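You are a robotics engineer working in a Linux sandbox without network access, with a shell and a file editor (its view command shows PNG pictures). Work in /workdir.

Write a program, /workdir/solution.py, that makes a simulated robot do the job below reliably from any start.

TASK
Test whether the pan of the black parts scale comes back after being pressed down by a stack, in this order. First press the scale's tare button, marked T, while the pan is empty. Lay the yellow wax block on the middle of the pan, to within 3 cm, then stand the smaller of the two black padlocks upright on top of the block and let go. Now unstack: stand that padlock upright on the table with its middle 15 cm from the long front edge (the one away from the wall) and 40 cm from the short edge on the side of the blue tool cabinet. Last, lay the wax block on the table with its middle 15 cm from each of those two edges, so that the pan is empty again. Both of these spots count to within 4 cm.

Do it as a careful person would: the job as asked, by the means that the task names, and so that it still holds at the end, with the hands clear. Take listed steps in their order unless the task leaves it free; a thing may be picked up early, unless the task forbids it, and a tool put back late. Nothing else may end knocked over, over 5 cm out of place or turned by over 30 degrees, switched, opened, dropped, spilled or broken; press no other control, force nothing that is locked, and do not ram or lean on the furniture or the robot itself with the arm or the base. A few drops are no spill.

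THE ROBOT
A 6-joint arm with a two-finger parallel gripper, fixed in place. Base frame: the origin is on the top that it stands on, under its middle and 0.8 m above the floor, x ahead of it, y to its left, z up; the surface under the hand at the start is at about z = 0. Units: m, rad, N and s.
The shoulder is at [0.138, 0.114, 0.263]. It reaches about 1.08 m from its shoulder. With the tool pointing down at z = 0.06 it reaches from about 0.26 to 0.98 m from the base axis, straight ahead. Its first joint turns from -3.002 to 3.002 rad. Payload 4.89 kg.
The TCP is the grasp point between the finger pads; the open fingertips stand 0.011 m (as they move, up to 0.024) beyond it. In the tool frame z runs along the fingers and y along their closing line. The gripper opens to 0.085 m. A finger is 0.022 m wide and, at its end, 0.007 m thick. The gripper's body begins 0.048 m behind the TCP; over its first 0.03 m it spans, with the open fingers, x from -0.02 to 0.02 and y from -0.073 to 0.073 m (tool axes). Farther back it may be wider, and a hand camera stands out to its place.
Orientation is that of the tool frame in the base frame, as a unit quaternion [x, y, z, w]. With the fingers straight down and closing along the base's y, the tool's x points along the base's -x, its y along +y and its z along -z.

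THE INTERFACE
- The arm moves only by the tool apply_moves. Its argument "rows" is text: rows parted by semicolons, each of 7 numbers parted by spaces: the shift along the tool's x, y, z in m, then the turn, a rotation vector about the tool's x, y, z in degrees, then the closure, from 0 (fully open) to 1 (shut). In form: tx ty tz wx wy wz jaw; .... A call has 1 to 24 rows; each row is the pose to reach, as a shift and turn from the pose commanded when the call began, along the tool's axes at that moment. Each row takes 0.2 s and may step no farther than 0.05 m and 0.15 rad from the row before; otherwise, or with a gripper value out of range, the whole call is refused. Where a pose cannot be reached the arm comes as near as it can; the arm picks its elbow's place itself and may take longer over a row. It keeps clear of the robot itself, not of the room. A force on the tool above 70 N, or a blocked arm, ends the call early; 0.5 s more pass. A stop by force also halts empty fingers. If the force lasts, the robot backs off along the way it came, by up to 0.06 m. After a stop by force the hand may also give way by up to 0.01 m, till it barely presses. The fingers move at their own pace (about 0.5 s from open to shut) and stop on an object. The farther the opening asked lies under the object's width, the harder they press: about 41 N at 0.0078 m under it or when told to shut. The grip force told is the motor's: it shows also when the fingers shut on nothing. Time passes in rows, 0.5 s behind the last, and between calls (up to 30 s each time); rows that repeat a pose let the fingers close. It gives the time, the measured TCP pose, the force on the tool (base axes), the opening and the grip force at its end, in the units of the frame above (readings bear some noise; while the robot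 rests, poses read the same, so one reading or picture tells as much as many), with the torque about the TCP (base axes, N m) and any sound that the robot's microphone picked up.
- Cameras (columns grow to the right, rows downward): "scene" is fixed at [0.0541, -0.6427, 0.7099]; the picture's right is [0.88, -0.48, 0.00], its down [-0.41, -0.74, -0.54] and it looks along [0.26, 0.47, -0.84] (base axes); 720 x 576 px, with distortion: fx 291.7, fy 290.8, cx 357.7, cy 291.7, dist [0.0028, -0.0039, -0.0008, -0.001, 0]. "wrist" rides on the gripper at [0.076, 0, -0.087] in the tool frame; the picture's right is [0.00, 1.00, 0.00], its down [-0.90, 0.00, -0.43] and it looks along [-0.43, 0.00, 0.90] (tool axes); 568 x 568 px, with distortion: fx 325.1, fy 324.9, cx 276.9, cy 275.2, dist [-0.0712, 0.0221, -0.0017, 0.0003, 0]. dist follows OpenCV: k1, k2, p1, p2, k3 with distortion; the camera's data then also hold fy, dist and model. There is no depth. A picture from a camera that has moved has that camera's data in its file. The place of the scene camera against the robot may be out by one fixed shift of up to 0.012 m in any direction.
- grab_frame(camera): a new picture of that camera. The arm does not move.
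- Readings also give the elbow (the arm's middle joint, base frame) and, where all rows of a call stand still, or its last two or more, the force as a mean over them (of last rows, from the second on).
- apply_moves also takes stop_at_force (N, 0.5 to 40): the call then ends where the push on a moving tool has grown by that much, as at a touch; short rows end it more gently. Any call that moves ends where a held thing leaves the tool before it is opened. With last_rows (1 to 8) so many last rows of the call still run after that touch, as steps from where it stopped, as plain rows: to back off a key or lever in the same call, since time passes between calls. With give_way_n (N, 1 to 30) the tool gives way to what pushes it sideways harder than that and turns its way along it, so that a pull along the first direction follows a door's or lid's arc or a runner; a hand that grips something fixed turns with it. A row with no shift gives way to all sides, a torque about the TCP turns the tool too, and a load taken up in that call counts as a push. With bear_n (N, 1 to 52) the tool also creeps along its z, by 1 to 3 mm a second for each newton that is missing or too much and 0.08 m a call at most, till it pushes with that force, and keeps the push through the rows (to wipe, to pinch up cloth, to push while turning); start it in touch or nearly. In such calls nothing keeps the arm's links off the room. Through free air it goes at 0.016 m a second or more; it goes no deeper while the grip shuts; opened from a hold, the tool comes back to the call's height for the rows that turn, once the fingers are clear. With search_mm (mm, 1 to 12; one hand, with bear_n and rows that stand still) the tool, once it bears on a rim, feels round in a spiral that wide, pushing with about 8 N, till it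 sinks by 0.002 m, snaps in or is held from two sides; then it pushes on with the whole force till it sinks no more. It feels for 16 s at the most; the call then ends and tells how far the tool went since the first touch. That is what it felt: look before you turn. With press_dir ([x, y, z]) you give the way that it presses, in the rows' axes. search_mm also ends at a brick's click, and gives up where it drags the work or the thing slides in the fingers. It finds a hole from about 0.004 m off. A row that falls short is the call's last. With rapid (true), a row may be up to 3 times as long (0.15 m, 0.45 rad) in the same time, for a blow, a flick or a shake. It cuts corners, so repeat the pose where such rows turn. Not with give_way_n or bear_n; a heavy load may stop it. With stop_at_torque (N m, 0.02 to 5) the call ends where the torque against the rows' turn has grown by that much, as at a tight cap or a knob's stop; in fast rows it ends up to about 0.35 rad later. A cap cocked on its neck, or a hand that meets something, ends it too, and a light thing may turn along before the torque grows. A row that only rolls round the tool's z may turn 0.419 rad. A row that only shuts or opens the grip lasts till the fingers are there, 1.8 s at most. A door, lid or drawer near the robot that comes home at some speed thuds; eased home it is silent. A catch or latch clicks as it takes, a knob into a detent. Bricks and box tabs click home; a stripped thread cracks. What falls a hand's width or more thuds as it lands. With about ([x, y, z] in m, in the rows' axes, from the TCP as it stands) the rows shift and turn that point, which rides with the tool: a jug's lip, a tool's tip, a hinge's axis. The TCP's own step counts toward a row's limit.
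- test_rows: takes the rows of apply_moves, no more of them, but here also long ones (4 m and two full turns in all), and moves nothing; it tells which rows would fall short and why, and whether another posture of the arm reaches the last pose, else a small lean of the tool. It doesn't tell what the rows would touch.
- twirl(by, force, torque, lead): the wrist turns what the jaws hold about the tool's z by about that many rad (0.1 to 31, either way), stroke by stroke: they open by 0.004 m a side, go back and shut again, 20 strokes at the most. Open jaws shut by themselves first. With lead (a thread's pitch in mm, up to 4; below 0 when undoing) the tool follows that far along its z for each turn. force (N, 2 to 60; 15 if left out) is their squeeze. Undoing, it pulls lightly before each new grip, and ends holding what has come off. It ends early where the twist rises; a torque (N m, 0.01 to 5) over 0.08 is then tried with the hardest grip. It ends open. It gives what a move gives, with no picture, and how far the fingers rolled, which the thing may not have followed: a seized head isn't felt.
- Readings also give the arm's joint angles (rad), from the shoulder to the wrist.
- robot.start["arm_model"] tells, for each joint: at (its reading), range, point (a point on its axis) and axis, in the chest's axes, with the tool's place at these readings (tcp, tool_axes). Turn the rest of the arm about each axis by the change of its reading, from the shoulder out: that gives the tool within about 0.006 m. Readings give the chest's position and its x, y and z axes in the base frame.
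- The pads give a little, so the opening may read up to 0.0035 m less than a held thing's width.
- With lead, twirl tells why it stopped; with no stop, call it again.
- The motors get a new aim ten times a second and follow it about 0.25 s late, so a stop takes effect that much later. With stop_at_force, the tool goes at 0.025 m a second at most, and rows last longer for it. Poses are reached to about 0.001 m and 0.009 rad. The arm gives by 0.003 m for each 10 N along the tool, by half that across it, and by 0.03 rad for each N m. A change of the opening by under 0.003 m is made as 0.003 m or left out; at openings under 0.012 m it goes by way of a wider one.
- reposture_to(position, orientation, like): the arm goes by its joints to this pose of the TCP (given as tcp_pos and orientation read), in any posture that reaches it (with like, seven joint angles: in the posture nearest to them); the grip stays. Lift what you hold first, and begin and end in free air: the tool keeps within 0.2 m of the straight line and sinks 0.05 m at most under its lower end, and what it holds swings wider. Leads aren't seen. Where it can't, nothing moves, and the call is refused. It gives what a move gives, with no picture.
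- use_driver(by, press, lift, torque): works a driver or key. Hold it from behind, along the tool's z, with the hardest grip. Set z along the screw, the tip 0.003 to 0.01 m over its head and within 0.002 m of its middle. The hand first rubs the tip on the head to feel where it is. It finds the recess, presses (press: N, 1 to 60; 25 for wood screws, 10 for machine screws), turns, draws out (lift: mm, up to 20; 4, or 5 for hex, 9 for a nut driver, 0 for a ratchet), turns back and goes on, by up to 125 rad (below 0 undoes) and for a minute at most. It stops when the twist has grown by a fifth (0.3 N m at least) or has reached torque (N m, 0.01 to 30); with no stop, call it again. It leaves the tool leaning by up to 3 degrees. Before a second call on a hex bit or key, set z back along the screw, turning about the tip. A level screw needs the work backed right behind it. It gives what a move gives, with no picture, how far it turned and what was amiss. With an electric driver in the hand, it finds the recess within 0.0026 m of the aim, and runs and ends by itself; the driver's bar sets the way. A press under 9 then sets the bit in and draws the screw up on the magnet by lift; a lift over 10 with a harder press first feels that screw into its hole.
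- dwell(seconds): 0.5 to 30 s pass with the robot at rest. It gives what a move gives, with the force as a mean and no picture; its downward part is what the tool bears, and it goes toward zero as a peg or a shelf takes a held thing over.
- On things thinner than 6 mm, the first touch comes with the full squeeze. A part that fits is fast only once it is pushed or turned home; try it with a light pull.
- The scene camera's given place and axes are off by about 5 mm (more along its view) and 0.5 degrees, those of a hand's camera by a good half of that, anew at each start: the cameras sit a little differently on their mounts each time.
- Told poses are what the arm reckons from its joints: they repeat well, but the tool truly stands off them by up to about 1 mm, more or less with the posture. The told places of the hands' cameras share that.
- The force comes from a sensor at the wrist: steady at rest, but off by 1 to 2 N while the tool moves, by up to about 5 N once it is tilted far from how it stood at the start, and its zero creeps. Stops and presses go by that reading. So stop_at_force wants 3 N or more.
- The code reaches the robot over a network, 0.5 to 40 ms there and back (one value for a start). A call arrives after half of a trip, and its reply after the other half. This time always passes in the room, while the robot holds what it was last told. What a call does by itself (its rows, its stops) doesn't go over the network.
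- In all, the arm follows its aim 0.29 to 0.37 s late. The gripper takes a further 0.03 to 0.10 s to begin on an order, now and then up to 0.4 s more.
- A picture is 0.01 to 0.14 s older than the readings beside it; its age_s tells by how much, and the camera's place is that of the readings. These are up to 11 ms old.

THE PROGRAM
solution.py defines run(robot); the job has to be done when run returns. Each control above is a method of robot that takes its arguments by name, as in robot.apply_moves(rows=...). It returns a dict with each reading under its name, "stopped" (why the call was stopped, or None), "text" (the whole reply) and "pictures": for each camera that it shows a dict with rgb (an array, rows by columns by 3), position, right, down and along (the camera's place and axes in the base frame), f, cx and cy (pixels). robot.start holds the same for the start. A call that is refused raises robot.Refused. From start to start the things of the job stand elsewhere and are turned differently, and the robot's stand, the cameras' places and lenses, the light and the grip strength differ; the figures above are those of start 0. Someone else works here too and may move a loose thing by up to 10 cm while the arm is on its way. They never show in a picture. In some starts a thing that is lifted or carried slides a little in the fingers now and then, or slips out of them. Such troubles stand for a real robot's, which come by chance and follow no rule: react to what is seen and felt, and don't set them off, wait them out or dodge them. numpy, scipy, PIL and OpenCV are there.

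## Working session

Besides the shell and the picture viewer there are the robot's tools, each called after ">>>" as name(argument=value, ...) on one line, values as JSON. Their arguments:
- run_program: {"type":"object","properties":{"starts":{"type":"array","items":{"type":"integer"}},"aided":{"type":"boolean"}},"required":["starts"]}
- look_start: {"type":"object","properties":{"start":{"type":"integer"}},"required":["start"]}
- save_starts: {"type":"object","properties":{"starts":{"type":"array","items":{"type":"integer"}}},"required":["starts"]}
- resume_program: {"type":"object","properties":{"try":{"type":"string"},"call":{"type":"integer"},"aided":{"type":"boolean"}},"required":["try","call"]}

Start 0 reads:
t: 0.0
tcp_pos: [0.5919, -0.1999, 0.21]
orientation: [-0.001, 1.0, -0.001, 0.0]
force: [0.0, 0.0, 0.0]
ft_torque: [0.0, 0.0, 0.0]
grip_width: 0.0853
grip_force: 0.1
joint angles: [-0.597, 0.3, 0.0, 1.857, 2.159, 1.573, -0.599]
elbow: [0.1681, -0.065, 0.669]
chest position: [0.0001, 0.0, 0.263]
chest axes: [[1.0, 0.0004, 0.0], [-0.0004, 1.0, 0.0], [0.0, 0.0, 1.0]]
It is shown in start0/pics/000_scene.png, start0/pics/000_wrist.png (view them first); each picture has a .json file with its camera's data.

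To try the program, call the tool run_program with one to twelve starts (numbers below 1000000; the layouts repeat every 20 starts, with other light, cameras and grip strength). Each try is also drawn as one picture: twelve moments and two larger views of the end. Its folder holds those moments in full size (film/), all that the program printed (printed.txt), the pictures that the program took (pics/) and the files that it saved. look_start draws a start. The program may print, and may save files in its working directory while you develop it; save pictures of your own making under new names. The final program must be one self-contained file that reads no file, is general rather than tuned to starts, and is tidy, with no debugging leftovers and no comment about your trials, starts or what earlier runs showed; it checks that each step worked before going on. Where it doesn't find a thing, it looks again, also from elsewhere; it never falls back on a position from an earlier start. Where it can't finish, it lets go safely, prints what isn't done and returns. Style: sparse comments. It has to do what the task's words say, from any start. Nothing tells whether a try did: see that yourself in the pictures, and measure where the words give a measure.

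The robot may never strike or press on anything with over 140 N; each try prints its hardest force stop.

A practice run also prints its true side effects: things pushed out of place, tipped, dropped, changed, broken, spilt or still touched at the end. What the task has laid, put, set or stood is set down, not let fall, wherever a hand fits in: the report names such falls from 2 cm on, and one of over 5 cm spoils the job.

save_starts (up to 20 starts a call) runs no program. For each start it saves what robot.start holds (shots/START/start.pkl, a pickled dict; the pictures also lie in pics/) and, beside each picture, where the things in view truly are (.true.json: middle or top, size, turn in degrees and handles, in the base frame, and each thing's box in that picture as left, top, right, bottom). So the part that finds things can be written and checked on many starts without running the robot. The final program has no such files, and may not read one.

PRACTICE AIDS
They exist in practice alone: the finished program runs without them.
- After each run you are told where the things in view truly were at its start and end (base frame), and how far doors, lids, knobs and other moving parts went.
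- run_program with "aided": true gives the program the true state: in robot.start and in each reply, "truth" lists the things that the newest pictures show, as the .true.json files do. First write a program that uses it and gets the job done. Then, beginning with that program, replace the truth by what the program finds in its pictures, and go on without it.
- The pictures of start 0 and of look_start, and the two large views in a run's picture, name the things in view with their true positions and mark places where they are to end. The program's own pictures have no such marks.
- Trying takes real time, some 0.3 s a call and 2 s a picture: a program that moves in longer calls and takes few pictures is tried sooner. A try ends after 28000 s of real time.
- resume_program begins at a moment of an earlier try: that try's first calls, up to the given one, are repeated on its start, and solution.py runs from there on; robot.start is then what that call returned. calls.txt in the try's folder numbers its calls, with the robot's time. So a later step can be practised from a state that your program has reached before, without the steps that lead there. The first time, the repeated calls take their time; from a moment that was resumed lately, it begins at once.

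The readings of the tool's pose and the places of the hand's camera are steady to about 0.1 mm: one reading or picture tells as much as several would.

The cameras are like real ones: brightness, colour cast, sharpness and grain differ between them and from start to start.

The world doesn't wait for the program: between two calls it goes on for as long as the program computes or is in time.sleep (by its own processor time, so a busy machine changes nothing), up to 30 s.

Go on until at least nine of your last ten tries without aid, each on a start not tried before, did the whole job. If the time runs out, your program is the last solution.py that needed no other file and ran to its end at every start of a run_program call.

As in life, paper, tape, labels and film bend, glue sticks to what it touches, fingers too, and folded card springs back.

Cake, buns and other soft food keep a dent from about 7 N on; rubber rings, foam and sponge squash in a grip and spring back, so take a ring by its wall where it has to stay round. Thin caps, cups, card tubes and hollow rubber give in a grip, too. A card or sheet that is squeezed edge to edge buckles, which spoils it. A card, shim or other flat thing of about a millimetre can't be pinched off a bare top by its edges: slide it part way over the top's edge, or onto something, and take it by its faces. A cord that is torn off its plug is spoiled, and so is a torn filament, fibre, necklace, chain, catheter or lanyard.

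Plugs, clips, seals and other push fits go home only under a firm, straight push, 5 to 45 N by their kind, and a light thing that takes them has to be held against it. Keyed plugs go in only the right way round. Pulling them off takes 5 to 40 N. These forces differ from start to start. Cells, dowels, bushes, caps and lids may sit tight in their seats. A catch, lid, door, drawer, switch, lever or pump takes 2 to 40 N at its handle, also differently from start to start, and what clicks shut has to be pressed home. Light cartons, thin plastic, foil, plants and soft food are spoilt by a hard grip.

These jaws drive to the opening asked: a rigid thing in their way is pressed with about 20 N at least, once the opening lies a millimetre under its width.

```bash
cd /workdir; ls -laR . | head -50; cat start0/pics/*.json; nproc; python3 -V; pip list 2>/dev/null
```

```text
.:
total 16
drwxr-xr-x  4 agent agent 4096 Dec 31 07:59 .
drwxr-xr-x 22 root  root  4096 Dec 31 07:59 ..
drwxr-xr-x  2 agent agent 4096 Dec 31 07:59 pics
drwxr-xr-x  3 agent agent 4096 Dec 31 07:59 start0

./pics:
total 8
drwxr-xr-x 2 agent agent 4096 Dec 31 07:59 .
drwxr-xr-x 4 agent agent 4096 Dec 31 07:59 ..

./start0:
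total 12
drwxr-xr-x 3 agent agent 4096 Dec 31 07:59 .
drwxr-xr-x 4 agent agent 4096 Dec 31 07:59 ..
drwxr-xr-x 2 agent agent 4096 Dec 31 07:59 pics

./start0/pics:
total 1048
drwxr-xr-x 2 agent agent   4096 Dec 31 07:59 .
drwxr-xr-x 3 agent agent   4096 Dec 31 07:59 ..
-rw-r--r-- 1 agent agent    278 Jan  1  1970 000_scene.json
-rw-r--r-- 1 agent agent 581253 Jan  1  1970 000_scene.png
-rw-r--r-- 1 agent agent    277 Jan  1  1970 000_wrist.json
-rw-r--r-- 1 agent agent 471112 Jan  1  1970 000_wrist.png
{"position": [0.0541, -0.6427, 0.7099], "right": [0.8752, -0.4838, 0.0], "down": [-0.4082, -0.7384, -0.5368], "along": [0.2597, 0.4698, -0.8437], "f": 291.7, "cx": 357.7, "cy": 291.7, "fy": 290.8, "dist": [0.0028, -0.0039, -0.0008, -0.001, 0], "model": "radial", "age_s": 0.077}{"position": [0.5174, -0.2001, 0.2965], "right": [-0.0016, 1.0, -0.0009], "down": [0.9026, 0.0019, 0.4304], "along": [0.4304, -0.0001, -0.9026], "f": 325.1, "cx": 276.9, "cy": 275.2, "fy": 324.9, "dist": [-0.0712, 0.0221, -0.0017, 0.0003, 0], "model": "radial", "age_s": 0.034}2
Python 3.13.15
```

View /workdir/start0/pics/000_scene.png

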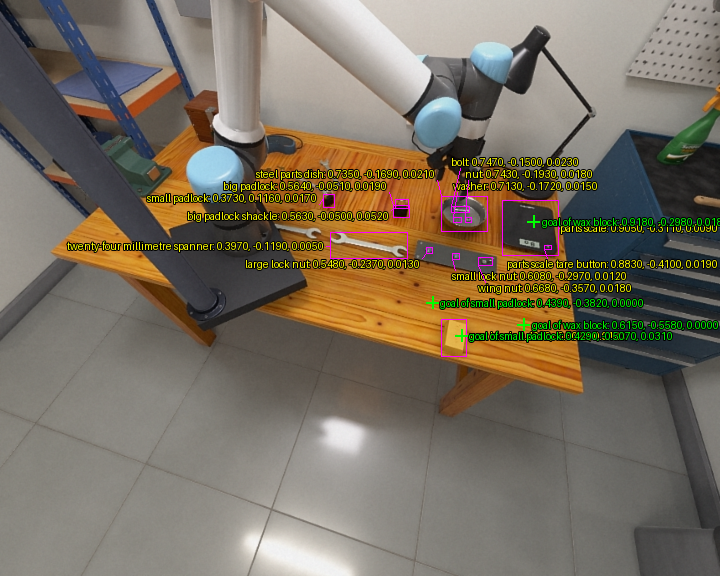

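View /workdir/start0/pics/000_wrist.png

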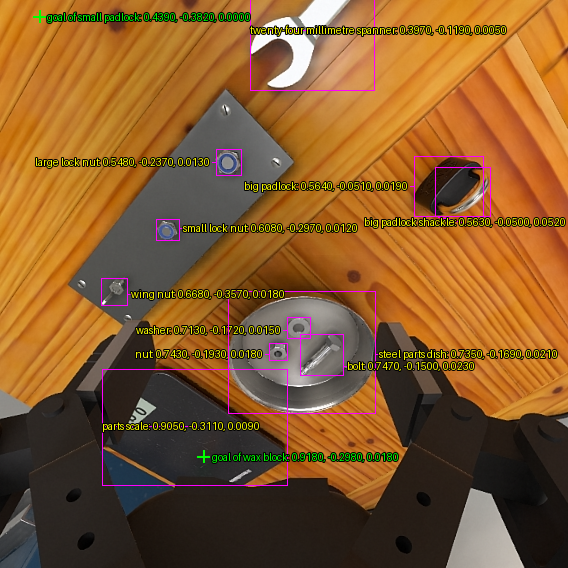

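>>> save_starts(starts=[0,1,2,3,4,5,6,7,8,9,10,11,12,13,14,15,16,17,18,19])

```text
shots/0: start.pkl, pics/000_scene.true.json, pics/000_wrist.true.json
shots/1: start.pkl, pics/000_scene.true.json, pics/000_wrist.true.json
shots/2: start.pkl, pics/000_scene.true.json, pics/000_wrist.true.json
shots/3: start.pkl, pics/000_scene.true.json, pics/000_wrist.true.json
shots/4: start.pkl, pics/000_scene.true.json, pics/000_wrist.true.json
shots/5: start.pkl, pics/000_scene.true.json, pics/000_wrist.true.json
shots/6: start.pkl, pics/000_scene.true.json, pics/000_wrist.true.json
shots/7: start.pkl, pics/000_scene.true.json, pics/000_wrist.true.json
shots/8: start.pkl, pics/000_scene.true.json, pics/000_wrist.true.json
shots/9: start.pkl, pics/000_scene.true.json, pics/000_wrist.true.json
shots/10: start.pkl, pics/000_scene.true.json, pics/000_wrist.true.json
shots/11: start.pkl, pics/000_scene.true.json, pics/000_wrist.true.json
shots/12: start.pkl, pics/000_scene.true.json, pics/000_wrist.true.json
shots/13: start.pkl, pics/000_scene.true.json, pics/000_wrist.true.json
shots/14: start.pkl, pics/000_scene.true.json, pics/000_wrist.true.json
shots/15: start.pkl, pics/000_scene.true.json, pics/000_wrist.true.json
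shots/16: start.pkl, pics/000_scene.true.json, pics/000_wrist.true.json
shots/17: start.pkl, pics/000_scene.true.json, pics/000_wrist.true.json
shots/18: start.pkl, pics/000_scene.true.json, pics/000_wrist.true.json
shots/19: start.pkl, pics/000_scene.true.json, pics/000_wrist.true.json
```

```bash
cd /workdir; ls -R shots | head -30; cat shots/0/pics/*.true.json; python3 -c "
import cv2,numpy,scipy,PIL;print(cv2.__version__,numpy.__version__,scipy.__version__)"; python3 -c "import torch" ; python3 -c "import sklearn"; python3 -c "import matplotlib"; which gcc g++; free -g
```

```text
shots:
0
1
10
11
12
13
14
15
16
17
18
19
2
3
4
5
6
7
8
9

shots/0:
pics
start.pkl

shots/0/pics:
000_scene.json
000_scene.png
000_scene.true.json
{"time_s": 0.0, "things": [{"name": "parts scale tare button", "centre": [0.883, -0.41, 0.019], "handles": [[0.883, -0.41, 0.021]], "moves": "slides", "axis": [0.0, 0.0, -1.0], "now": -0.0, "shut_open": [0.0, 0.002], "box": [544, 245, 551, 249]}, {"name": "wax block", "centre": [0.429, -0.507, 0.014], "size": [0.086, 0.056, 0.028], "yaw": 43.0, "tilt": 0, "foot_top_z": [0.0, 0.028], "box": [441, 319, 466, 356]}, {"name": "parts scale pan", "top": [0.918, -0.298, 0.018], "size": [0.146, 0.14], "yaw": -45.0}, {"name": "small padlock", "centre": [0.373, 0.116, 0.017], "size": [0.038, 0.015, 0.033], "yaw": -170.0, "tilt": 0, "foot_top_z": [0.0, 0.033], "box": [323, 194, 334, 207]}, {"name": "wooden table top", "top": [0.371, 0.089, 0.0], "size": [1.52, 0.83], "yaw": -45.0}, {"name": "large lock nut", "centre": [0.548, -0.237, 0.013], "size": [0.022, 0.019, 0.01], "yaw": -45.0, "tilt": 0, "foot_top_z": [0.008, 0.018], "box": [426, 247, 432, 253]}, {"name": "big padlock shackle", "centre": [0.563, -0.05, 0.052], "handles": [[0.564, -0.051, 0.065]], "moves":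 "slides", "axis": [0.0, 0.0, 1.0], "now": 0.0001, "shut_open": [0.0, 0.011], "box": [395, 199, 408, 208]}, {"name": "small lock nut", "centre": [0.608, -0.297, 0.012], "size": [0.02, 0.017, 0.008], "yaw": -45.0, "tilt": 0, "foot_top_z": [0.008, 0.016], "box": [452, 253, 459, 259]}, {"name": "washer", "centre": [0.713, -0.172, 0.015], "size": [0.024, 0.024, 0.003], "yaw": -45.0, "tilt": 0, "foot_top_z": [0.014, 0.017], "box": [453, 217, 461, 222]}, {"name": "big padlock", "centre": [0.564, -0.051, 0.019], "size": [0.05, 0.021, 0.037], "yaw": -37.0, "tilt": 0, "foot_top_z": [0.0, 0.037], "box": [393, 205, 409, 217]}, {"name": "nut", "centre": [0.743, -0.193, 0.018], "size": [0.019, 0.016, 0.008], "yaw": -45.0, "tilt": 0, "foot_top_z": [0.014, 0.022], "box": [465, 217, 471, 222]}, {"name": "steel parts dish", "centre": [0.735, -0.169, 0.021], "size": [0.15, 0.146, 0.042], "yaw": -45.0, "tilt": 0, "foot_top_z": [0.0, 0.042], "box": [441, 196, 487, 231]}, {"name": "bolt", "centre": [0.747, -0.15, 0.023], "size": [0.058, 0.02, 0.017], "yaw": -35.0, "tilt": 0, "foot_top_z": [0.014, 0.031], "box": [451, 206, 469, 212]}, {"name": "wing nut", "centre": [0.668, -0.357, 0.018], "size": [0.039, 0.013, 0.02], "yaw": -45.0, "tilt": 0, "foot_top_z": [0.008, 0.028], "box": [478, 257, 492, 265]}, {"name": "twenty-four millimetre spanner", "centre": [0.397, -0.119, 0.005], "size": [0.251, 0.051, 0.009], "yaw": 136.0, "tilt": 0, "foot_top_z": [0.0, 0.01], "box": [330, 232, 407, 258]}, {"name": "parts scale", "centre": [0.905, -0.311, 0.009], "size": [0.17, 0.22, 0.018], "yaw": -45.0, "tilt": 0, "foot_top_z": [0.0, 0.018], "box": [502, 200, 558, 255]}]}{"time_s": 0.0, "things": [{"name": "parts scale tare button", "centre": [0.883, -0.41, 0.019], "handles": [[0.883, -0.41, 0.021]], "moves":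 "slides", "axis": [0.0, 0.0, -1.0], "now": -0.0, "shut_open": [0.0, 0.002]}, {"name": "wax block", "centre": [0.429, -0.507, 0.014], "size": [0.086, 0.056, 0.028], "yaw": 43.0, "tilt": 0, "foot_top_z": [0.0, 0.028]}, {"name": "parts scale pan", "top": [0.918, -0.298, 0.018], "size": [0.146, 0.14], "yaw": -45.0}, {"name": "small padlock", "centre": [0.373, 0.116, 0.017], "size": [0.038, 0.015, 0.033], "yaw": -170.0, "tilt": 0, "foot_top_z": [0.0, 0.033]}, {"name": "wooden table top", "top": [0.371, 0.089, 0.0], "size": [1.52, 0.83], "yaw": -45.0}, {"name": "large lock nut", "centre": [0.548, -0.237, 0.013], "size": [0.022, 0.019, 0.01], "yaw": -45.0, "tilt": 0, "foot_top_z": [0.008, 0.018], "box": [216, 149, 241, 175]}, {"name": "big padlock shackle", "centre": [0.563, -0.05, 0.052], "handles": [[0.564, -0.051, 0.065]], "moves": "slides", "axis": [0.0, 0.0, 1.0], "now": 0.0001, "shut_open": [0.0, 0.011], "box": [435, 167, 490, 216]}, {"name": "small lock nut", "centre": [0.608, -0.297, 0.012], "size": [0.02, 0.017, 0.008], "yaw": -45.0, "tilt": 0, "foot_top_z": [0.008, 0.016], "box": [156, 219, 179, 240]}, {"name": "washer", "centre": [0.713, -0.172, 0.015], "size": [0.024, 0.024, 0.003], "yaw": -45.0, "tilt": 0, "foot_top_z": [0.014, 0.017], "box": [287, 317, 310, 338]}, {"name": "big padlock", "centre": [0.564, -0.051, 0.019], "size": [0.05, 0.021, 0.037], "yaw": -37.0, "tilt": 0, "foot_top_z": [0.0, 0.037], "box": [414, 156, 483, 216]}, {"name": "nut", "centre": [0.743, -0.193, 0.018], "size": [0.019, 0.016, 0.008], "yaw": -45.0, "tilt": 0, "foot_top_z": [0.014, 0.022], "box": [269, 343, 287, 360]}, {"name": "steel parts dish", "centre": [0.735, -0.169, 0.021], "size": [0.15, 0.146, 0.042], "yaw": -45.0, "tilt": 0, "foot_top_z": [0.0, 0.042], "box": [228, 291, 375, 413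]}, {"name": "bolt", "centre": [0.747, -0.15, 0.023], "size": [0.058, 0.02, 0.017], "yaw": -35.0, "tilt": 0, "foot_top_z": [0.014, 0.031], "box": [300, 334, 343, 375]}, {"name": "wing nut", "centre": [0.668, -0.357, 0.018], "size": [0.039, 0.013, 0.02], "yaw": -45.0, "tilt": 0, "foot_top_z": [0.008, 0.028], "box": [101, 278, 127, 305]}, {"name": "twenty-four millimetre spanner", "centre": [0.397, -0.119, 0.005], "size": [0.251, 0.051, 0.009], "yaw": 136.0, "tilt": 0, "foot_top_z": [0.0, 0.01], "box": [250, -25, 374, 90]}, {"name": "parts scale", "centre": [0.905, -0.311, 0.009], "size": [0.17, 0.22, 0.018], "yaw": -45.0, "tilt": 0, "foot_top_z": [0.0, 0.018], "box": [102, 369, 287, 485]}]}4.12.0 2.3.5 1.16.1
               total        used        free      shared  buff/cache   available
Mem:               3           0           3           0           0           3
Swap:              0           0           0Traceback (most recent call last):
  File "<string>", line 1, in <module>
    import torch
ModuleNotFoundError: No module named 'torch'
Traceback (most recent call last):
  File "<string>", line 1, in <module>
    import sklearn
ModuleNotFoundError: No module named 'sklearn'
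Traceback (most recent call last):
  File "<string>", line 1, in <module>
    import matplotlib
ModuleNotFoundError: No module named 'matplotlib'
which: no gcc in (/usr/local/sbin:/usr/local/bin:/usr/sbin:/usr/bin:/sbin:/bin)
which: no g++ in (/usr/local/sbin:/usr/local/bin:/usr/sbin:/usr/bin:/sbin:/bin)
```

```bash
cd /workdir; cat > info.py <<'E'
import pickle,json,numpy as np
s=pickle.load(open('shots/0/start.pkl','rb'))
for k,v in s.items():
    if k=='pictures':
        for c,p in v.items():
            print(c,{a:(b if a!='rgb' else b.shape) for a,b in p.items()})
    else: print(k,repr(v))
for i in range(20):
    s=pickle.load(open(f'shots/{i}/start.pkl','rb'))
    t=json.load(open(f'shots/{i}/pics/000_scene.true.json'))['things']
    print('==',i,s['tcp_pos'],s['orientation'],s['pictures']['scene']['position'],s['pictures']['scene']['along'],s['pictures']['scene']['f'],s['pictures']['scene']['rgb'].shape,s['pictures']['wrist']['f'],s['pictures']['wrist']['position'])
    for n in ['table top','parts scale','wax','padlock']:
        for o in t:
            if n in o['name']: print('  ',o['name'],o.get('centre',o.get('top')),o.get('size'),o.get('yaw'),o.get('tilt'),o.get('box'))
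    print('  others',[o['name'] for o in t if not any(n in o['name'] for n in ['table top','parts scale','wax','padlock'])])
E
python3 info.py
```

```text
stopped None
text 't: 0.0\ntcp_pos: [0.5919, -0.1999, 0.21]\norientation: [-0.001, 1.0, -0.001, 0.0]\nforce: [0.0, 0.0, 0.0]\nft_torque: [0.0, 0.0, 0.0]\ngrip_width: 0.0853\ngrip_force: 0.1\njoint angles: [-0.597, 0.3, 0.0, 1.857, 2.159, 1.573, -0.599]\nelbow: [0.1681, -0.065, 0.669]\nchest position: [0.0001, 0.0, 0.263]\nchest axes: [[1.0, 0.0004, 0.0], [-0.0004, 1.0, 0.0], [0.0, 0.0, 1.0]]'
t 0.0
tcp_pos [0.5919, -0.1999, 0.21]
orientation [-0.001, 1.0, -0.001, 0.0]
force [0.0, 0.0, 0.0]
ft_torque [0.0, 0.0, 0.0]
grip_width 0.0853
grip_force 0.1
joint angles [-0.597, 0.3, 0.0, 1.857, 2.159, 1.573, -0.599]
elbow [0.1681, -0.065, 0.669]
chest position [0.0001, 0.0, 0.263]
chest axes [[1.0, 0.0004, 0.0], [-0.0004, 1.0, 0.0], [0.0, 0.0, 1.0]]
scene {'position': array([ 0.0541, -0.6427,  0.7099]), 'right': array([ 0.8752, -0.4838,  0.    ]), 'down': array([-0.4082, -0.7384, -0.5368]), 'along': array([ 0.2597,  0.4698, -0.8437]), 'f': 291.7, 'cx': 357.7, 'cy': 291.7, 'fy': 290.8, 'dist': array([ 0.0028, -0.0039, -0.0008, -0.001 ,  0.    ]), 'model': 'radial', 'age_s': 0.077, 'rgb': (576, 720, 3)}
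wrist {'position': array([ 0.5174, -0.2001,  0.2965]), 'right': array([-1.6e-03,  1.0e+00, -9.0e-04]), 'down': array([0.9026, 0.0019, 0.4304]), 'along': array([ 4.304e-01, -1.000e-04, -9.026e-01]), 'f': 325.1, 'cx': 276.9, 'cy': 275.2, 'fy': 324.9, 'dist': array([-0.0712,  0.0221, -0.0017,  0.0003,  0.    ]), 'model': 'radial', 'age_s': 0.034, 'rgb': (568, 568, 3)}
arm_model {'at': [-0.59743, 0.3002, 0.0, 1.85755, 2.1588, 1.57202, -0.59865], 'range': [[-2.96706, 2.96706], [-1.65806, 1.95477], [0.0, 0.0], [0.03491, 2.86234], [-1.15192, 4.76475], [-2.96706, 2.96706], [-3.05433, 3.05433]], 'point': [[0.06, 0.0, 0.0], [0.1376, 0.1141, 0.0], [0.1376, 0.1141, 0.0], [0.1679, -0.0649, 0.406], [0.4377, -0.2485, 0.1889], [0.5091, -0.1435, 0.1889], [0.5918, -0.1999, 0.089]], 'axis': [[0.0, 0.0, 1.0], [0.5625, 0.8268, 0.0], [0.0, 0.0, 0.0], [0.5625, 0.8268, 0.0], [-0.5625, -0.8268, 0.0], [-0.8268, 0.5625, -0.001], [0.0002, -0.0015, -1.0]], 'slides': [False, False, False, False, False, False, False], 'tcp': [0.5919, -0.2001, -0.0531], 'tool_axes': [[-1.0, -0.0013, -0.0002], [-0.0013, 1.0, -0.0015], [0.0002, -0.0015, -1.0]]}
== 0 [0.5919, -0.1999, 0.21] [-0.001, 1.0, -0.001, 0.0] [ 0.0541 -0.6427  0.7099] [ 0.2597  0.4698 -0.8437] 291.7 (576, 720, 3) 325.1 [ 0.5174 -0.2001  0.2965]
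   wooden table top [0.371, 0.089, 0.0] [1.52, 0.83] -45.0 None None
   parts scale tare button [0.883, -0.41, 0.019] None None None [544, 245, 551, 249]
   parts scale pan [0.918, -0.298, 0.018] [0.146, 0.14] -45.0 None None
   parts scale [0.905, -0.311, 0.009] [0.17, 0.22, 0.018] -45.0 0 [502, 200, 558, 255]
   wax block [0.429, -0.507, 0.014] [0.086, 0.056, 0.028] 43.0 0 [441, 319, 466, 356]
   small padlock [0.373, 0.116, 0.017] [0.038, 0.015, 0.033] -170.0 0 [323, 194, 334, 207]
   big padlock shackle [0.563, -0.05, 0.052] None None None [395, 199, 408, 208]
   big padlock [0.564, -0.051, 0.019] [0.05, 0.021, 0.037] -37.0 0 [393, 205, 409, 217]
  others ['large lock nut', 'small lock nut', 'washer', 'nut', 'steel parts dish', 'bolt', 'wing nut', 'twenty-four millimetre spanner']
== 1 [0.362, -0.2363, 0.234] [0.0, 1.0, -0.001, 0.0] [0.0511 0.6428 0.7168] [ 0.0731 -0.4604 -0.8847] 258.6 (576, 720, 3) 325.1 [ 0.287  -0.2372  0.3206]
   wooden table top [0.442, 0.018, 0.0] [1.52, 0.83] -45.0 None None
   parts scale pan [0.989, -0.369, 0.018] [0.146, 0.14] -45.0 None None
   wax block [0.753, -0.628, 0.014] [0.086, 0.056, 0.028] 99.0 0 [246, 101, 262, 117]
   small padlock [0.444, 0.045, 0.017] [0.038, 0.015, 0.033] -170.0 0 [266, 216, 279, 225]
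   big padlock shackle [0.634, -0.121, 0.052] None None None [231, 170, 239, 181]
   small padlock shackle [0.444, 0.045, 0.044] None None None [265, 211, 276, 217]
   big padlock [0.635, -0.122, 0.019] [0.05, 0.021, 0.037] -37.0 0 [232, 175, 245, 189]
  others ['twenty-four millimetre spanner', 'twenty-two millimetre spanner', 'large lock nut', 'small lock nut']
== 2 [0.5422, 0.124, 0.2869] [0.0, 1.0, 0.0, 0.0] [ 0.0534 -0.642   0.7177] [ 0.2188  0.5123 -0.8304] 281.0 (576, 720, 3) 325.1 [0.4667 0.1226 0.3736]
   wooden table top [0.371, 0.089, 0.0] [1.52, 0.83] -45.0 None None
   parts scale tare button [0.883, -0.41, 0.019] None None None [569, 271, 576, 276]
   parts scale pan [0.918, -0.298, 0.018] [0.146, 0.14] -45.0 None None
   wax block [0.393, -0.393, 0.014] [0.086, 0.056, 0.028] 116.0 0 [418, 309, 453, 343]
   small padlock [0.373, 0.116, 0.017] [0.038, 0.015, 0.033] -170.0 0 [353, 208, 363, 220]
   big padlock shackle [0.563, -0.05, 0.052] None None None [421, 216, 434, 226]
   small padlock shackle [0.374, 0.116, 0.044] None None None [354, 205, 362, 212]
   big padlock [0.564, -0.051, 0.019] [0.05, 0.021, 0.037] -37.0 0 [418, 222, 434, 234]
  others ['nineteen millimetre spanner', 'seventeen millimetre spanner', 'twenty-four millimetre spanner', 'bench lamp plug', 'bolt', 'washer', 'steel parts dish', 'twenty-two millimetre spanner']
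== 3 [0.5072, -0.3557, 0.2786] [0.0, 1.0, -0.001, 0.0] [ 0.2232 -0.6438  0.7091] [ 0.2003  0.3964 -0.896 ] 300.8 (576, 720, 3) 325.1 [ 0.4319 -0.3549  0.3652]
   wooden table top [0.371, 0.088, 0.0] [1.52, 0.83] -45.0 None None
   parts scale tare button [0.883, -0.411, 0.019] None None None [527, 237, 533, 243]
   parts scale pan [0.918, -0.298, 0.018] [0.146, 0.14] -45.0 None None
   wax block [0.705, -0.6, 0.014] [0.086, 0.056, 0.028] 172.0 0 [502, 309, 546, 340]
   small padlock [0.373, 0.116, 0.017] [0.038, 0.015, 0.033] -170.0 0 [286, 172, 299, 186]
   big padlock shackle [0.563, -0.051, 0.052] None None None [363, 180, 378, 190]
   big padlock [0.564, -0.051, 0.019] [0.05, 0.021, 0.037] -37.0 0 [362, 186, 378, 200]
  others ['small lock nut', 'large lock nut', 'wing nut', 'twenty-four millimetre spanner', 'nut', 'steel parts dish']
== 4 [0.4382, -0.4328, 0.3066] [-0.001, 1.0, -0.001, 0.0] [ 0.0547 -0.6402  0.5519] [ 0.3043  0.6278 -0.7164] 323.2 (576, 720, 3) 325.1 [ 0.3605 -0.4333  0.3929]
   wooden table top [0.407, 0.053, 0.0] [1.52, 0.83] -45.0 None None
   parts scale tare button [0.919, -0.446, 0.019] None None None [645, 280, 654, 286]
   parts scale pan [0.953, -0.333, 0.018] [0.146, 0.14] -45.0 None None
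   wax block [0.379, -0.455, 0.014] [0.086, 0.056, 0.028] 104.0 0 [444, 353, 499, 406]
   small padlock [0.408, 0.081, 0.017] [0.038, 0.015, 0.033] -170.0 0 [354, 216, 365, 231]
  others ['large lock nut', 'small lock nut', 'wing nut', 'twenty-four millimetre spanner']
== 5 [0.1887, -0.4145, 0.2928] [0.0, 1.0, -0.001, 0.0] [ 0.2229 -0.6405  0.711 ] [ 0.1868  0.6051 -0.7739] 315.7 (576, 720, 3) 325.1 [ 0.1117 -0.4135  0.3792]
   wooden table top [0.407, 0.053, 0.0] [1.52, 0.83] -45.0 None None
   parts scale tare button [0.919, -0.446, 0.019] None None None [593, 346, 602, 353]
   parts scale pan [0.953, -0.334, 0.018] [0.146, 0.14] -45.0 None None
   wax block [0.414, -0.421, 0.014] [0.086, 0.056, 0.028] 121.0 0 [386, 379, 429, 423]
   small padlock [0.408, 0.08, 0.017] [0.038, 0.015, 0.033] -170.0 0 [339, 247, 351, 259]
  others []
== 6 [0.2002, -0.4301, 0.3103] [0.0, 1.0, 0.001, 0.001] [ 0.4024 -0.6446  0.7086] [ 0.1517  0.3482 -0.9251] 266.6 (576, 720, 3) 325.1 [ 0.1244 -0.4312  0.3969]
   wooden table top [0.371, 0.088, 0.0] [1.52, 0.83] -45.0 None None
   parts scale tare button [0.883, -0.411, 0.019] None None None [472, 252, 479, 257]
   parts scale pan [0.918, -0.298, 0.018] [0.146, 0.14] -45.0 None None
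   wax block [0.407, -0.264, 0.014] [0.086, 0.056, 0.028] -86.0 0 [297, 257, 324, 289]
   small padlock [0.373, 0.116, 0.017] [0.038, 0.015, 0.033] -170.0 0 [256, 178, 270, 190]
  others []
== 7 [0.323, -0.3699, 0.2725] [-0.001, 1.0, -0.001, 0.0] [ 0.054  -0.6425  0.71  ] [ 0.2612  0.4777 -0.8388] 293.4 (576, 720, 3) 325.1 [ 0.2452 -0.3686  0.3588]
   wooden table top [0.442, 0.018, 0.0] [1.52, 0.83] -45.0 None None
   parts scale tare button [0.954, -0.481, 0.019] None None None [587, 257, 593, 262]
   parts scale pan [0.989, -0.369, 0.018] [0.146, 0.14] -45.0 None None
   wax block [0.632, -0.563, 0.014] [0.086, 0.056, 0.028] -1.0 0 [513, 313, 554, 345]
   small padlock [0.444, 0.045, 0.017] [0.038, 0.015, 0.033] -170.0 0 [356, 206, 365, 219]
  others ['twenty-four millimetre spanner', 'large lock nut', 'small lock nut']
== 8 [0.2986, -0.4411, 0.2726] [0.0, 1.0, 0.0, 0.0] [ 0.0561 -0.6386  0.5543] [ 0.3907  0.7326 -0.5574] 344.3 (576, 720, 3) 325.1 [ 0.2213 -0.4427  0.3589]
   wooden table top [0.442, 0.018, 0.0] [1.52, 0.83] -45.0 None None
   parts scale tare button [0.954, -0.481, 0.019] None None None [668, 346, 677, 353]
   parts scale pan [0.989, -0.369, 0.018] [0.146, 0.14] -45.0 None None
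   wax block [0.571, -0.471, 0.014] [0.086, 0.056, 0.028] -128.0 0 [535, 394, 582, 444]
   small padlock [0.444, 0.045, 0.017] [0.038, 0.015, 0.033] -170.0 0 [358, 288, 370, 304]
  others ['twenty-four millimetre spanner', 'large lock nut']
== 9 [0.5066, -0.0819, 0.2508] [0.0, 1.0, 0.0, 0.001] [ 0.0536 -0.6425  0.7099] [ 0.2319  0.48   -0.8461] 313.0 (576, 720, 3) 325.1 [ 0.4293 -0.0827  0.3373]
   wooden table top [0.371, 0.089, 0.0] [1.52, 0.83] -45.0 None None
   parts scale tare button [0.883, -0.41, 0.019] None None None [581, 250, 589, 256]
   parts scale pan [0.918, -0.298, 0.018] [0.146, 0.14] -45.0 None None
   wax block [0.654, -0.483, 0.014] [0.086, 0.056, 0.028] -62.0 0 [519, 288, 561, 322]
   small padlock [0.373, 0.116, 0.017] [0.038, 0.015, 0.033] -170.0 0 [341, 188, 352, 201]
   big padlock shackle [0.563, -0.05, 0.052] None None None [417, 195, 431, 206]
   big padlock [0.564, -0.051, 0.019] [0.05, 0.021, 0.037] -37.0 0 [414, 202, 431, 215]
   small padlock shackle [0.374, 0.116, 0.044] None None None [342, 184, 350, 192]
  others ['twenty-four millimetre spanner', 'large lock nut', 'washer', 'bolt', 'small lock nut', 'steel parts dish', 'nut', 'wing nut']
== 10 [0.4701, -0.2236, 0.2325] [-0.001, 1.0, 0.0, 0.001] [ 0.0542 -0.4938  0.7169] [ 0.2733  0.3938 -0.8776] 319.5 (576, 720, 3) 325.1 [ 0.3952 -0.2239  0.3188]
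   wooden table top [0.371, 0.088, 0.0] [1.52, 0.83] -45.0 None None
   parts scale tare button [0.883, -0.411, 0.019] None None None [580, 239, 588, 244]
   parts scale pan [0.918, -0.298, 0.018] [0.146, 0.14] -45.0 None None
   wax block [0.617, -0.588, 0.014] [0.086, 0.056, 0.028] 12.0 0 [555, 325, 596, 366]
   small padlock [0.373, 0.116, 0.017] [0.038, 0.015, 0.033] -170.0 0 [323, 196, 334, 211]
   big padlock shackle [0.563, -0.051, 0.052] None None None [407, 197, 422, 207]
   big padlock [0.564, -0.051, 0.019] [0.05, 0.021, 0.037] -37.0 0 [404, 203, 423, 217]
   small padlock shackle [0.374, 0.116, 0.044] None None None [324, 193, 332, 203]
  others ['large lock nut', 'twenty-four millimetre spanner', 'small lock nut', 'wing nut', 'washer', 'nut', 'steel parts dish', 'bolt']
== 11 [0.5187, -0.1307, 0.2672] [0.0, 1.0, 0.0, 0.0] [0.0501 0.6425 0.7094] [ 0.0061 -0.4815 -0.8764] 256.6 (576, 720, 3) 325.1 [ 0.4413 -0.132   0.3536]
   wooden table top [0.407, 0.053, 0.0] [1.52, 0.83] -45.0 None None
   parts scale pan [0.953, -0.333, 0.018] [0.146, 0.14] -45.0 None None
   wax block [0.514, -0.479, 0.014] [0.086, 0.056, 0.028] -118.0 0 [247, 140, 269, 158]
   small padlock [0.408, 0.081, 0.017] [0.038, 0.015, 0.033] -170.0 0 [248, 240, 263, 250]
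   big padlock shackle [0.599, -0.086, 0.052] None None None [205, 198, 215, 209]
   big padlock [0.599, -0.086, 0.019] [0.05, 0.021, 0.037] -37.0 0 [206, 204, 221, 217]
   small padlock shackle [0.409, 0.081, 0.044] None None None [248, 237, 258, 243]
  others ['twenty-four millimetre spanner', 'large lock nut', 'small lock nut', 'washer', 'bolt', 'steel parts dish', 'nut', 'wing nut', 'twenty-two millimetre spanner']
== 12 [0.535, -0.2517, 0.2165] [0.0, 1.0, 0.0, 0.0] [0.0509 0.6424 0.7094] [ 0.0593 -0.4861 -0.8719] 256.6 (576, 720, 3) 325.1 [ 0.4602 -0.2523  0.3029]
   wooden table top [0.442, 0.018, 0.0] [1.52, 0.83] -45.0 None None
   parts scale pan [0.989, -0.369, 0.018] [0.146, 0.14] -45.0 None None
   wax block [0.816, -0.532, 0.014] [0.086, 0.056, 0.028] -125.0 0 [219, 128, 241, 144]
   small padlock [0.444, 0.045, 0.017] [0.038, 0.015, 0.033] -170.0 0 [263, 228, 276, 237]
   big padlock shackle [0.634, -0.121, 0.052] None None None [227, 185, 236, 195]
   big padlock [0.635, -0.122, 0.019] [0.05, 0.021, 0.037] -37.0 0 [228, 189, 241, 203]
   small padlock shackle [0.444, 0.045, 0.044] None None None [263, 224, 272, 230]
  others ['large lock nut', 'twenty-four millimetre spanner', 'small lock nut', 'washer', 'steel parts dish', 'bolt', 'nut', 'twenty-two millimetre spanner']
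== 13 [0.2692, -0.5213, 0.2559] [-0.001, 1.0, 0.0, 0.001] [ 0.4041 -0.6422  0.5502] [ 0.2678  0.4984 -0.8245] 256.6 (576, 720, 3) 325.1 [ 0.1942 -0.5207  0.3422]
   wooden table top [0.407, 0.053, 0.0] [1.52, 0.83] -45.0 None None
   parts scale tare button [0.919, -0.446, 0.019] None None None [492, 269, 499, 275]
   parts scale pan [0.953, -0.333, 0.018] [0.146, 0.14] -45.0 None None
   wax block [0.667, -0.528, 0.014] [0.086, 0.056, 0.028] 151.0 0 [417, 328, 459, 354]
   small padlock [0.408, 0.081, 0.017] [0.038, 0.015, 0.033] -170.0 0 [244, 211, 259, 224]
  others []
== 14 [0.5068, 0.1251, 0.3065] [0.0, 1.0, 0.0, -0.001] [ 0.0563 -0.4905  0.5524] [ 0.4021  0.6096 -0.6831] 288.2 (576, 720, 3) 325.1 [0.4318 0.1249 0.3929]
   wooden table top [0.407, 0.053, 0.0] [1.52, 0.83] -45.0 None None
   parts scale tare button [0.919, -0.446, 0.019] None None None [623, 302, 631, 307]
   parts scale pan [0.953, -0.333, 0.018] [0.146, 0.14] -45.0 None None
   wax block [0.703, -0.541, 0.014] [0.086, 0.056, 0.028] -55.0 0 [601, 357, 660, 396]
   small padlock [0.408, 0.081, 0.017] [0.038, 0.015, 0.033] -170.0 0 [346, 262, 357, 278]
   small padlock shackle [0.409, 0.081, 0.044] None None None [347, 258, 355, 267]
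   big padlock shackle [0.599, -0.086, 0.052] None None None [432, 262, 447, 272]
   big padlock [0.599, -0.086, 0.019] [0.05, 0.021, 0.037] -37.0 0 [428, 268, 448, 283]
   small padlock key [0.333, 0.359, 0.001] [0.021, 0.002, 0.038] 25.0 90 None
  others ['nineteen millimetre spanner', 'seventeen millimetre spanner', 'twenty-two millimetre spanner', 'twenty-four millimetre spanner']
== 15 [0.282, -0.3321, 0.2429] [0.0, 1.0, 0.0, 0.0] [ 0.0552 -0.6426  0.5504] [ 0.3347  0.4801 -0.8109] 283.7 (576, 720, 3) 325.1 [ 0.2068 -0.3311  0.3297]
   wooden table top [0.407, -0.018, 0.0] [1.52, 0.83] -45.0 None None
   parts scale tare button [0.919, -0.517, 0.019] None None None [584, 226, 592, 231]
   parts scale pan [0.953, -0.404, 0.018] [0.146, 0.14] -45.0 None None
   wax block [0.491, -0.665, 0.014] [0.086, 0.056, 0.028] -11.0 0 [512, 333, 567, 374]
   small padlock [0.408, 0.01, 0.017] [0.038, 0.015, 0.033] -170.0 0 [326, 191, 337, 206]
   big padlock shackle [0.599, -0.157, 0.052] None None None [409, 189, 423, 199]
   small padlock shackle [0.409, 0.01, 0.044] None None None [327, 187, 335, 197]
   big padlock [0.599, -0.157, 0.019] [0.05, 0.021, 0.037] -37.0 0 [405, 196, 424, 211]
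  others ['twenty-four millimetre spanner', 'large lock nut', 'twenty-two millimetre spanner', 'small lock nut']
== 16 [0.3138, -0.36, 0.2987] [-0.001, 1.0, 0.0, 0.0] [ 0.0561 -0.6391  0.5537] [ 0.392   0.6999 -0.597 ] 291.2 (576, 720, 3) 325.1 [ 0.2372 -0.3586  0.3853]
   wooden table top [0.442, 0.018, 0.0] [1.52, 0.83] -45.0 None None
   parts scale tare button [0.954, -0.481, 0.019] None None None [612, 322, 621, 327]
   parts scale pan [0.989, -0.369, 0.018] [0.146, 0.14] -45.0 None None
   wax block [0.571, -0.443, 0.014] [0.086, 0.056, 0.028] -119.0 0 [491, 356, 530, 393]
   small padlock [0.444, 0.045, 0.017] [0.038, 0.015, 0.033] -170.0 0 [354, 276, 364, 288]
  others ['twenty-four millimetre spanner', 'large lock nut']
== 17 [0.5173, 0.0926, 0.2524] [0.0, 1.0, 0.001, 0.0] [ 0.0549 -0.6402  0.552 ] [ 0.3098  0.6305 -0.7117] 298.8 (576, 720, 3) 325.1 [0.4419 0.0942 0.3389]
   wooden table top [0.407, 0.053, 0.0] [1.52, 0.83] -45.0 None None
   parts scale tare button [0.919, -0.446, 0.019] None None None [617, 282, 626, 287]
   parts scale pan [0.953, -0.333, 0.018] [0.146, 0.14] -45.0 None None
   wax block [0.436, -0.526, 0.014] [0.086, 0.056, 0.028] 54.0 0 [487, 366, 526, 415]
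   small padlock [0.408, 0.081, 0.017] [0.038, 0.015, 0.033] -170.0 0 [352, 226, 363, 240]
   small padlock shackle [0.409, 0.081, 0.044] None None None [353, 221, 361, 230]
   big padlock shackle [0.599, -0.086, 0.052] None None None [431, 230, 447, 240]
   big padlock [0.599, -0.086, 0.019] [0.05, 0.021, 0.037] -37.0 0 [428, 236, 447, 251]
   small padlock key [0.333, 0.359, 0.001] [0.021, 0.002, 0.038] 25.0 90 None
   big padlock key [0.276, 0.375, 0.001] [0.024, 0.002, 0.046] 65.0 90 [284, 203, 296, 206]
  others ['nineteen millimetre spanner', 'seventeen millimetre spanner', 'twenty-four millimetre spanner', 'twenty-two millimetre spanner', 'large lock nut', 'bolt']
== 18 [0.56, -0.2116, 0.2675] [0.0, 1.0, -0.001, 0.0] [ 0.0544 -0.6422  0.7103] [ 0.2827  0.4979 -0.8199] 350.5 (576, 720, 3) 325.1 [ 0.4834 -0.2105  0.3538]
   wooden table top [0.371, 0.089, 0.0] [1.52, 0.83] -45.0 None None
   parts scale tare button [0.883, -0.41, 0.019] None None None [578, 250, 586, 256]
   parts scale pan [0.918, -0.298, 0.018] [0.146, 0.14] -45.0 None None
   wax block [0.465, -0.46, 0.014] [0.086, 0.056, 0.028] -72.0 0 [449, 319, 494, 360]
   small padlock [0.373, 0.116, 0.017] [0.038, 0.015, 0.033] -170.0 0 [317, 193, 328, 208]
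   big padlock shackle [0.563, -0.05, 0.052] None None None [400, 198, 416, 209]
   big padlock [0.564, -0.051, 0.019] [0.05, 0.021, 0.037] -37.0 0 [398, 205, 417, 220]
   small padlock shackle [0.374, 0.116, 0.044] None None None [317, 189, 326, 199]
  others ['large lock nut', 'small lock nut', 'washer', 'nut', 'wing nut', 'steel parts dish', 'bolt', 'twenty-four millimetre spanner']
== 19 [0.2781, -0.4123, 0.3165] [0.0, 1.0, 0.0, 0.0] [ 0.0552 -0.6404  0.5519] [ 0.3337  0.615  -0.7144] 333.4 (576, 720, 3) 325.1 [ 0.2023 -0.4135  0.4031]
   wooden table top [0.407, 0.053, 0.0] [1.52, 0.83] -45.0 None None
   parts scale tare button [0.919, -0.446, 0.019] None None None [629, 272, 638, 277]
   parts scale pan [0.953, -0.333, 0.018] [0.146, 0.14] -45.0 None None
   wax block [0.425, -0.544, 0.014] [0.086, 0.056, 0.028] -48.0 0 [490, 383, 546, 431]
   small padlock [0.408, 0.081, 0.017] [0.038, 0.015, 0.033] -170.0 0 [336, 217, 349, 232]
  others ['twenty-four millimetre spanner']
```

```bash
cd /workdir; mkdir -p v; cat > mont.py <<'E'
import pickle,cv2,numpy as np
for g in range(5):
    ims=[pickle.load(open(f'shots/{i}/start.pkl','rb'))['pictures']['scene']['rgb'][...,::-1].copy() for i in range(4*g,4*g+4)]
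    cv2.imwrite(f'v/sc{g}.png',np.vstack([np.hstack(ims[:2]),np.hstack(ims[2:])]))
E
python3 mont.py
```

```text
(no output)
```

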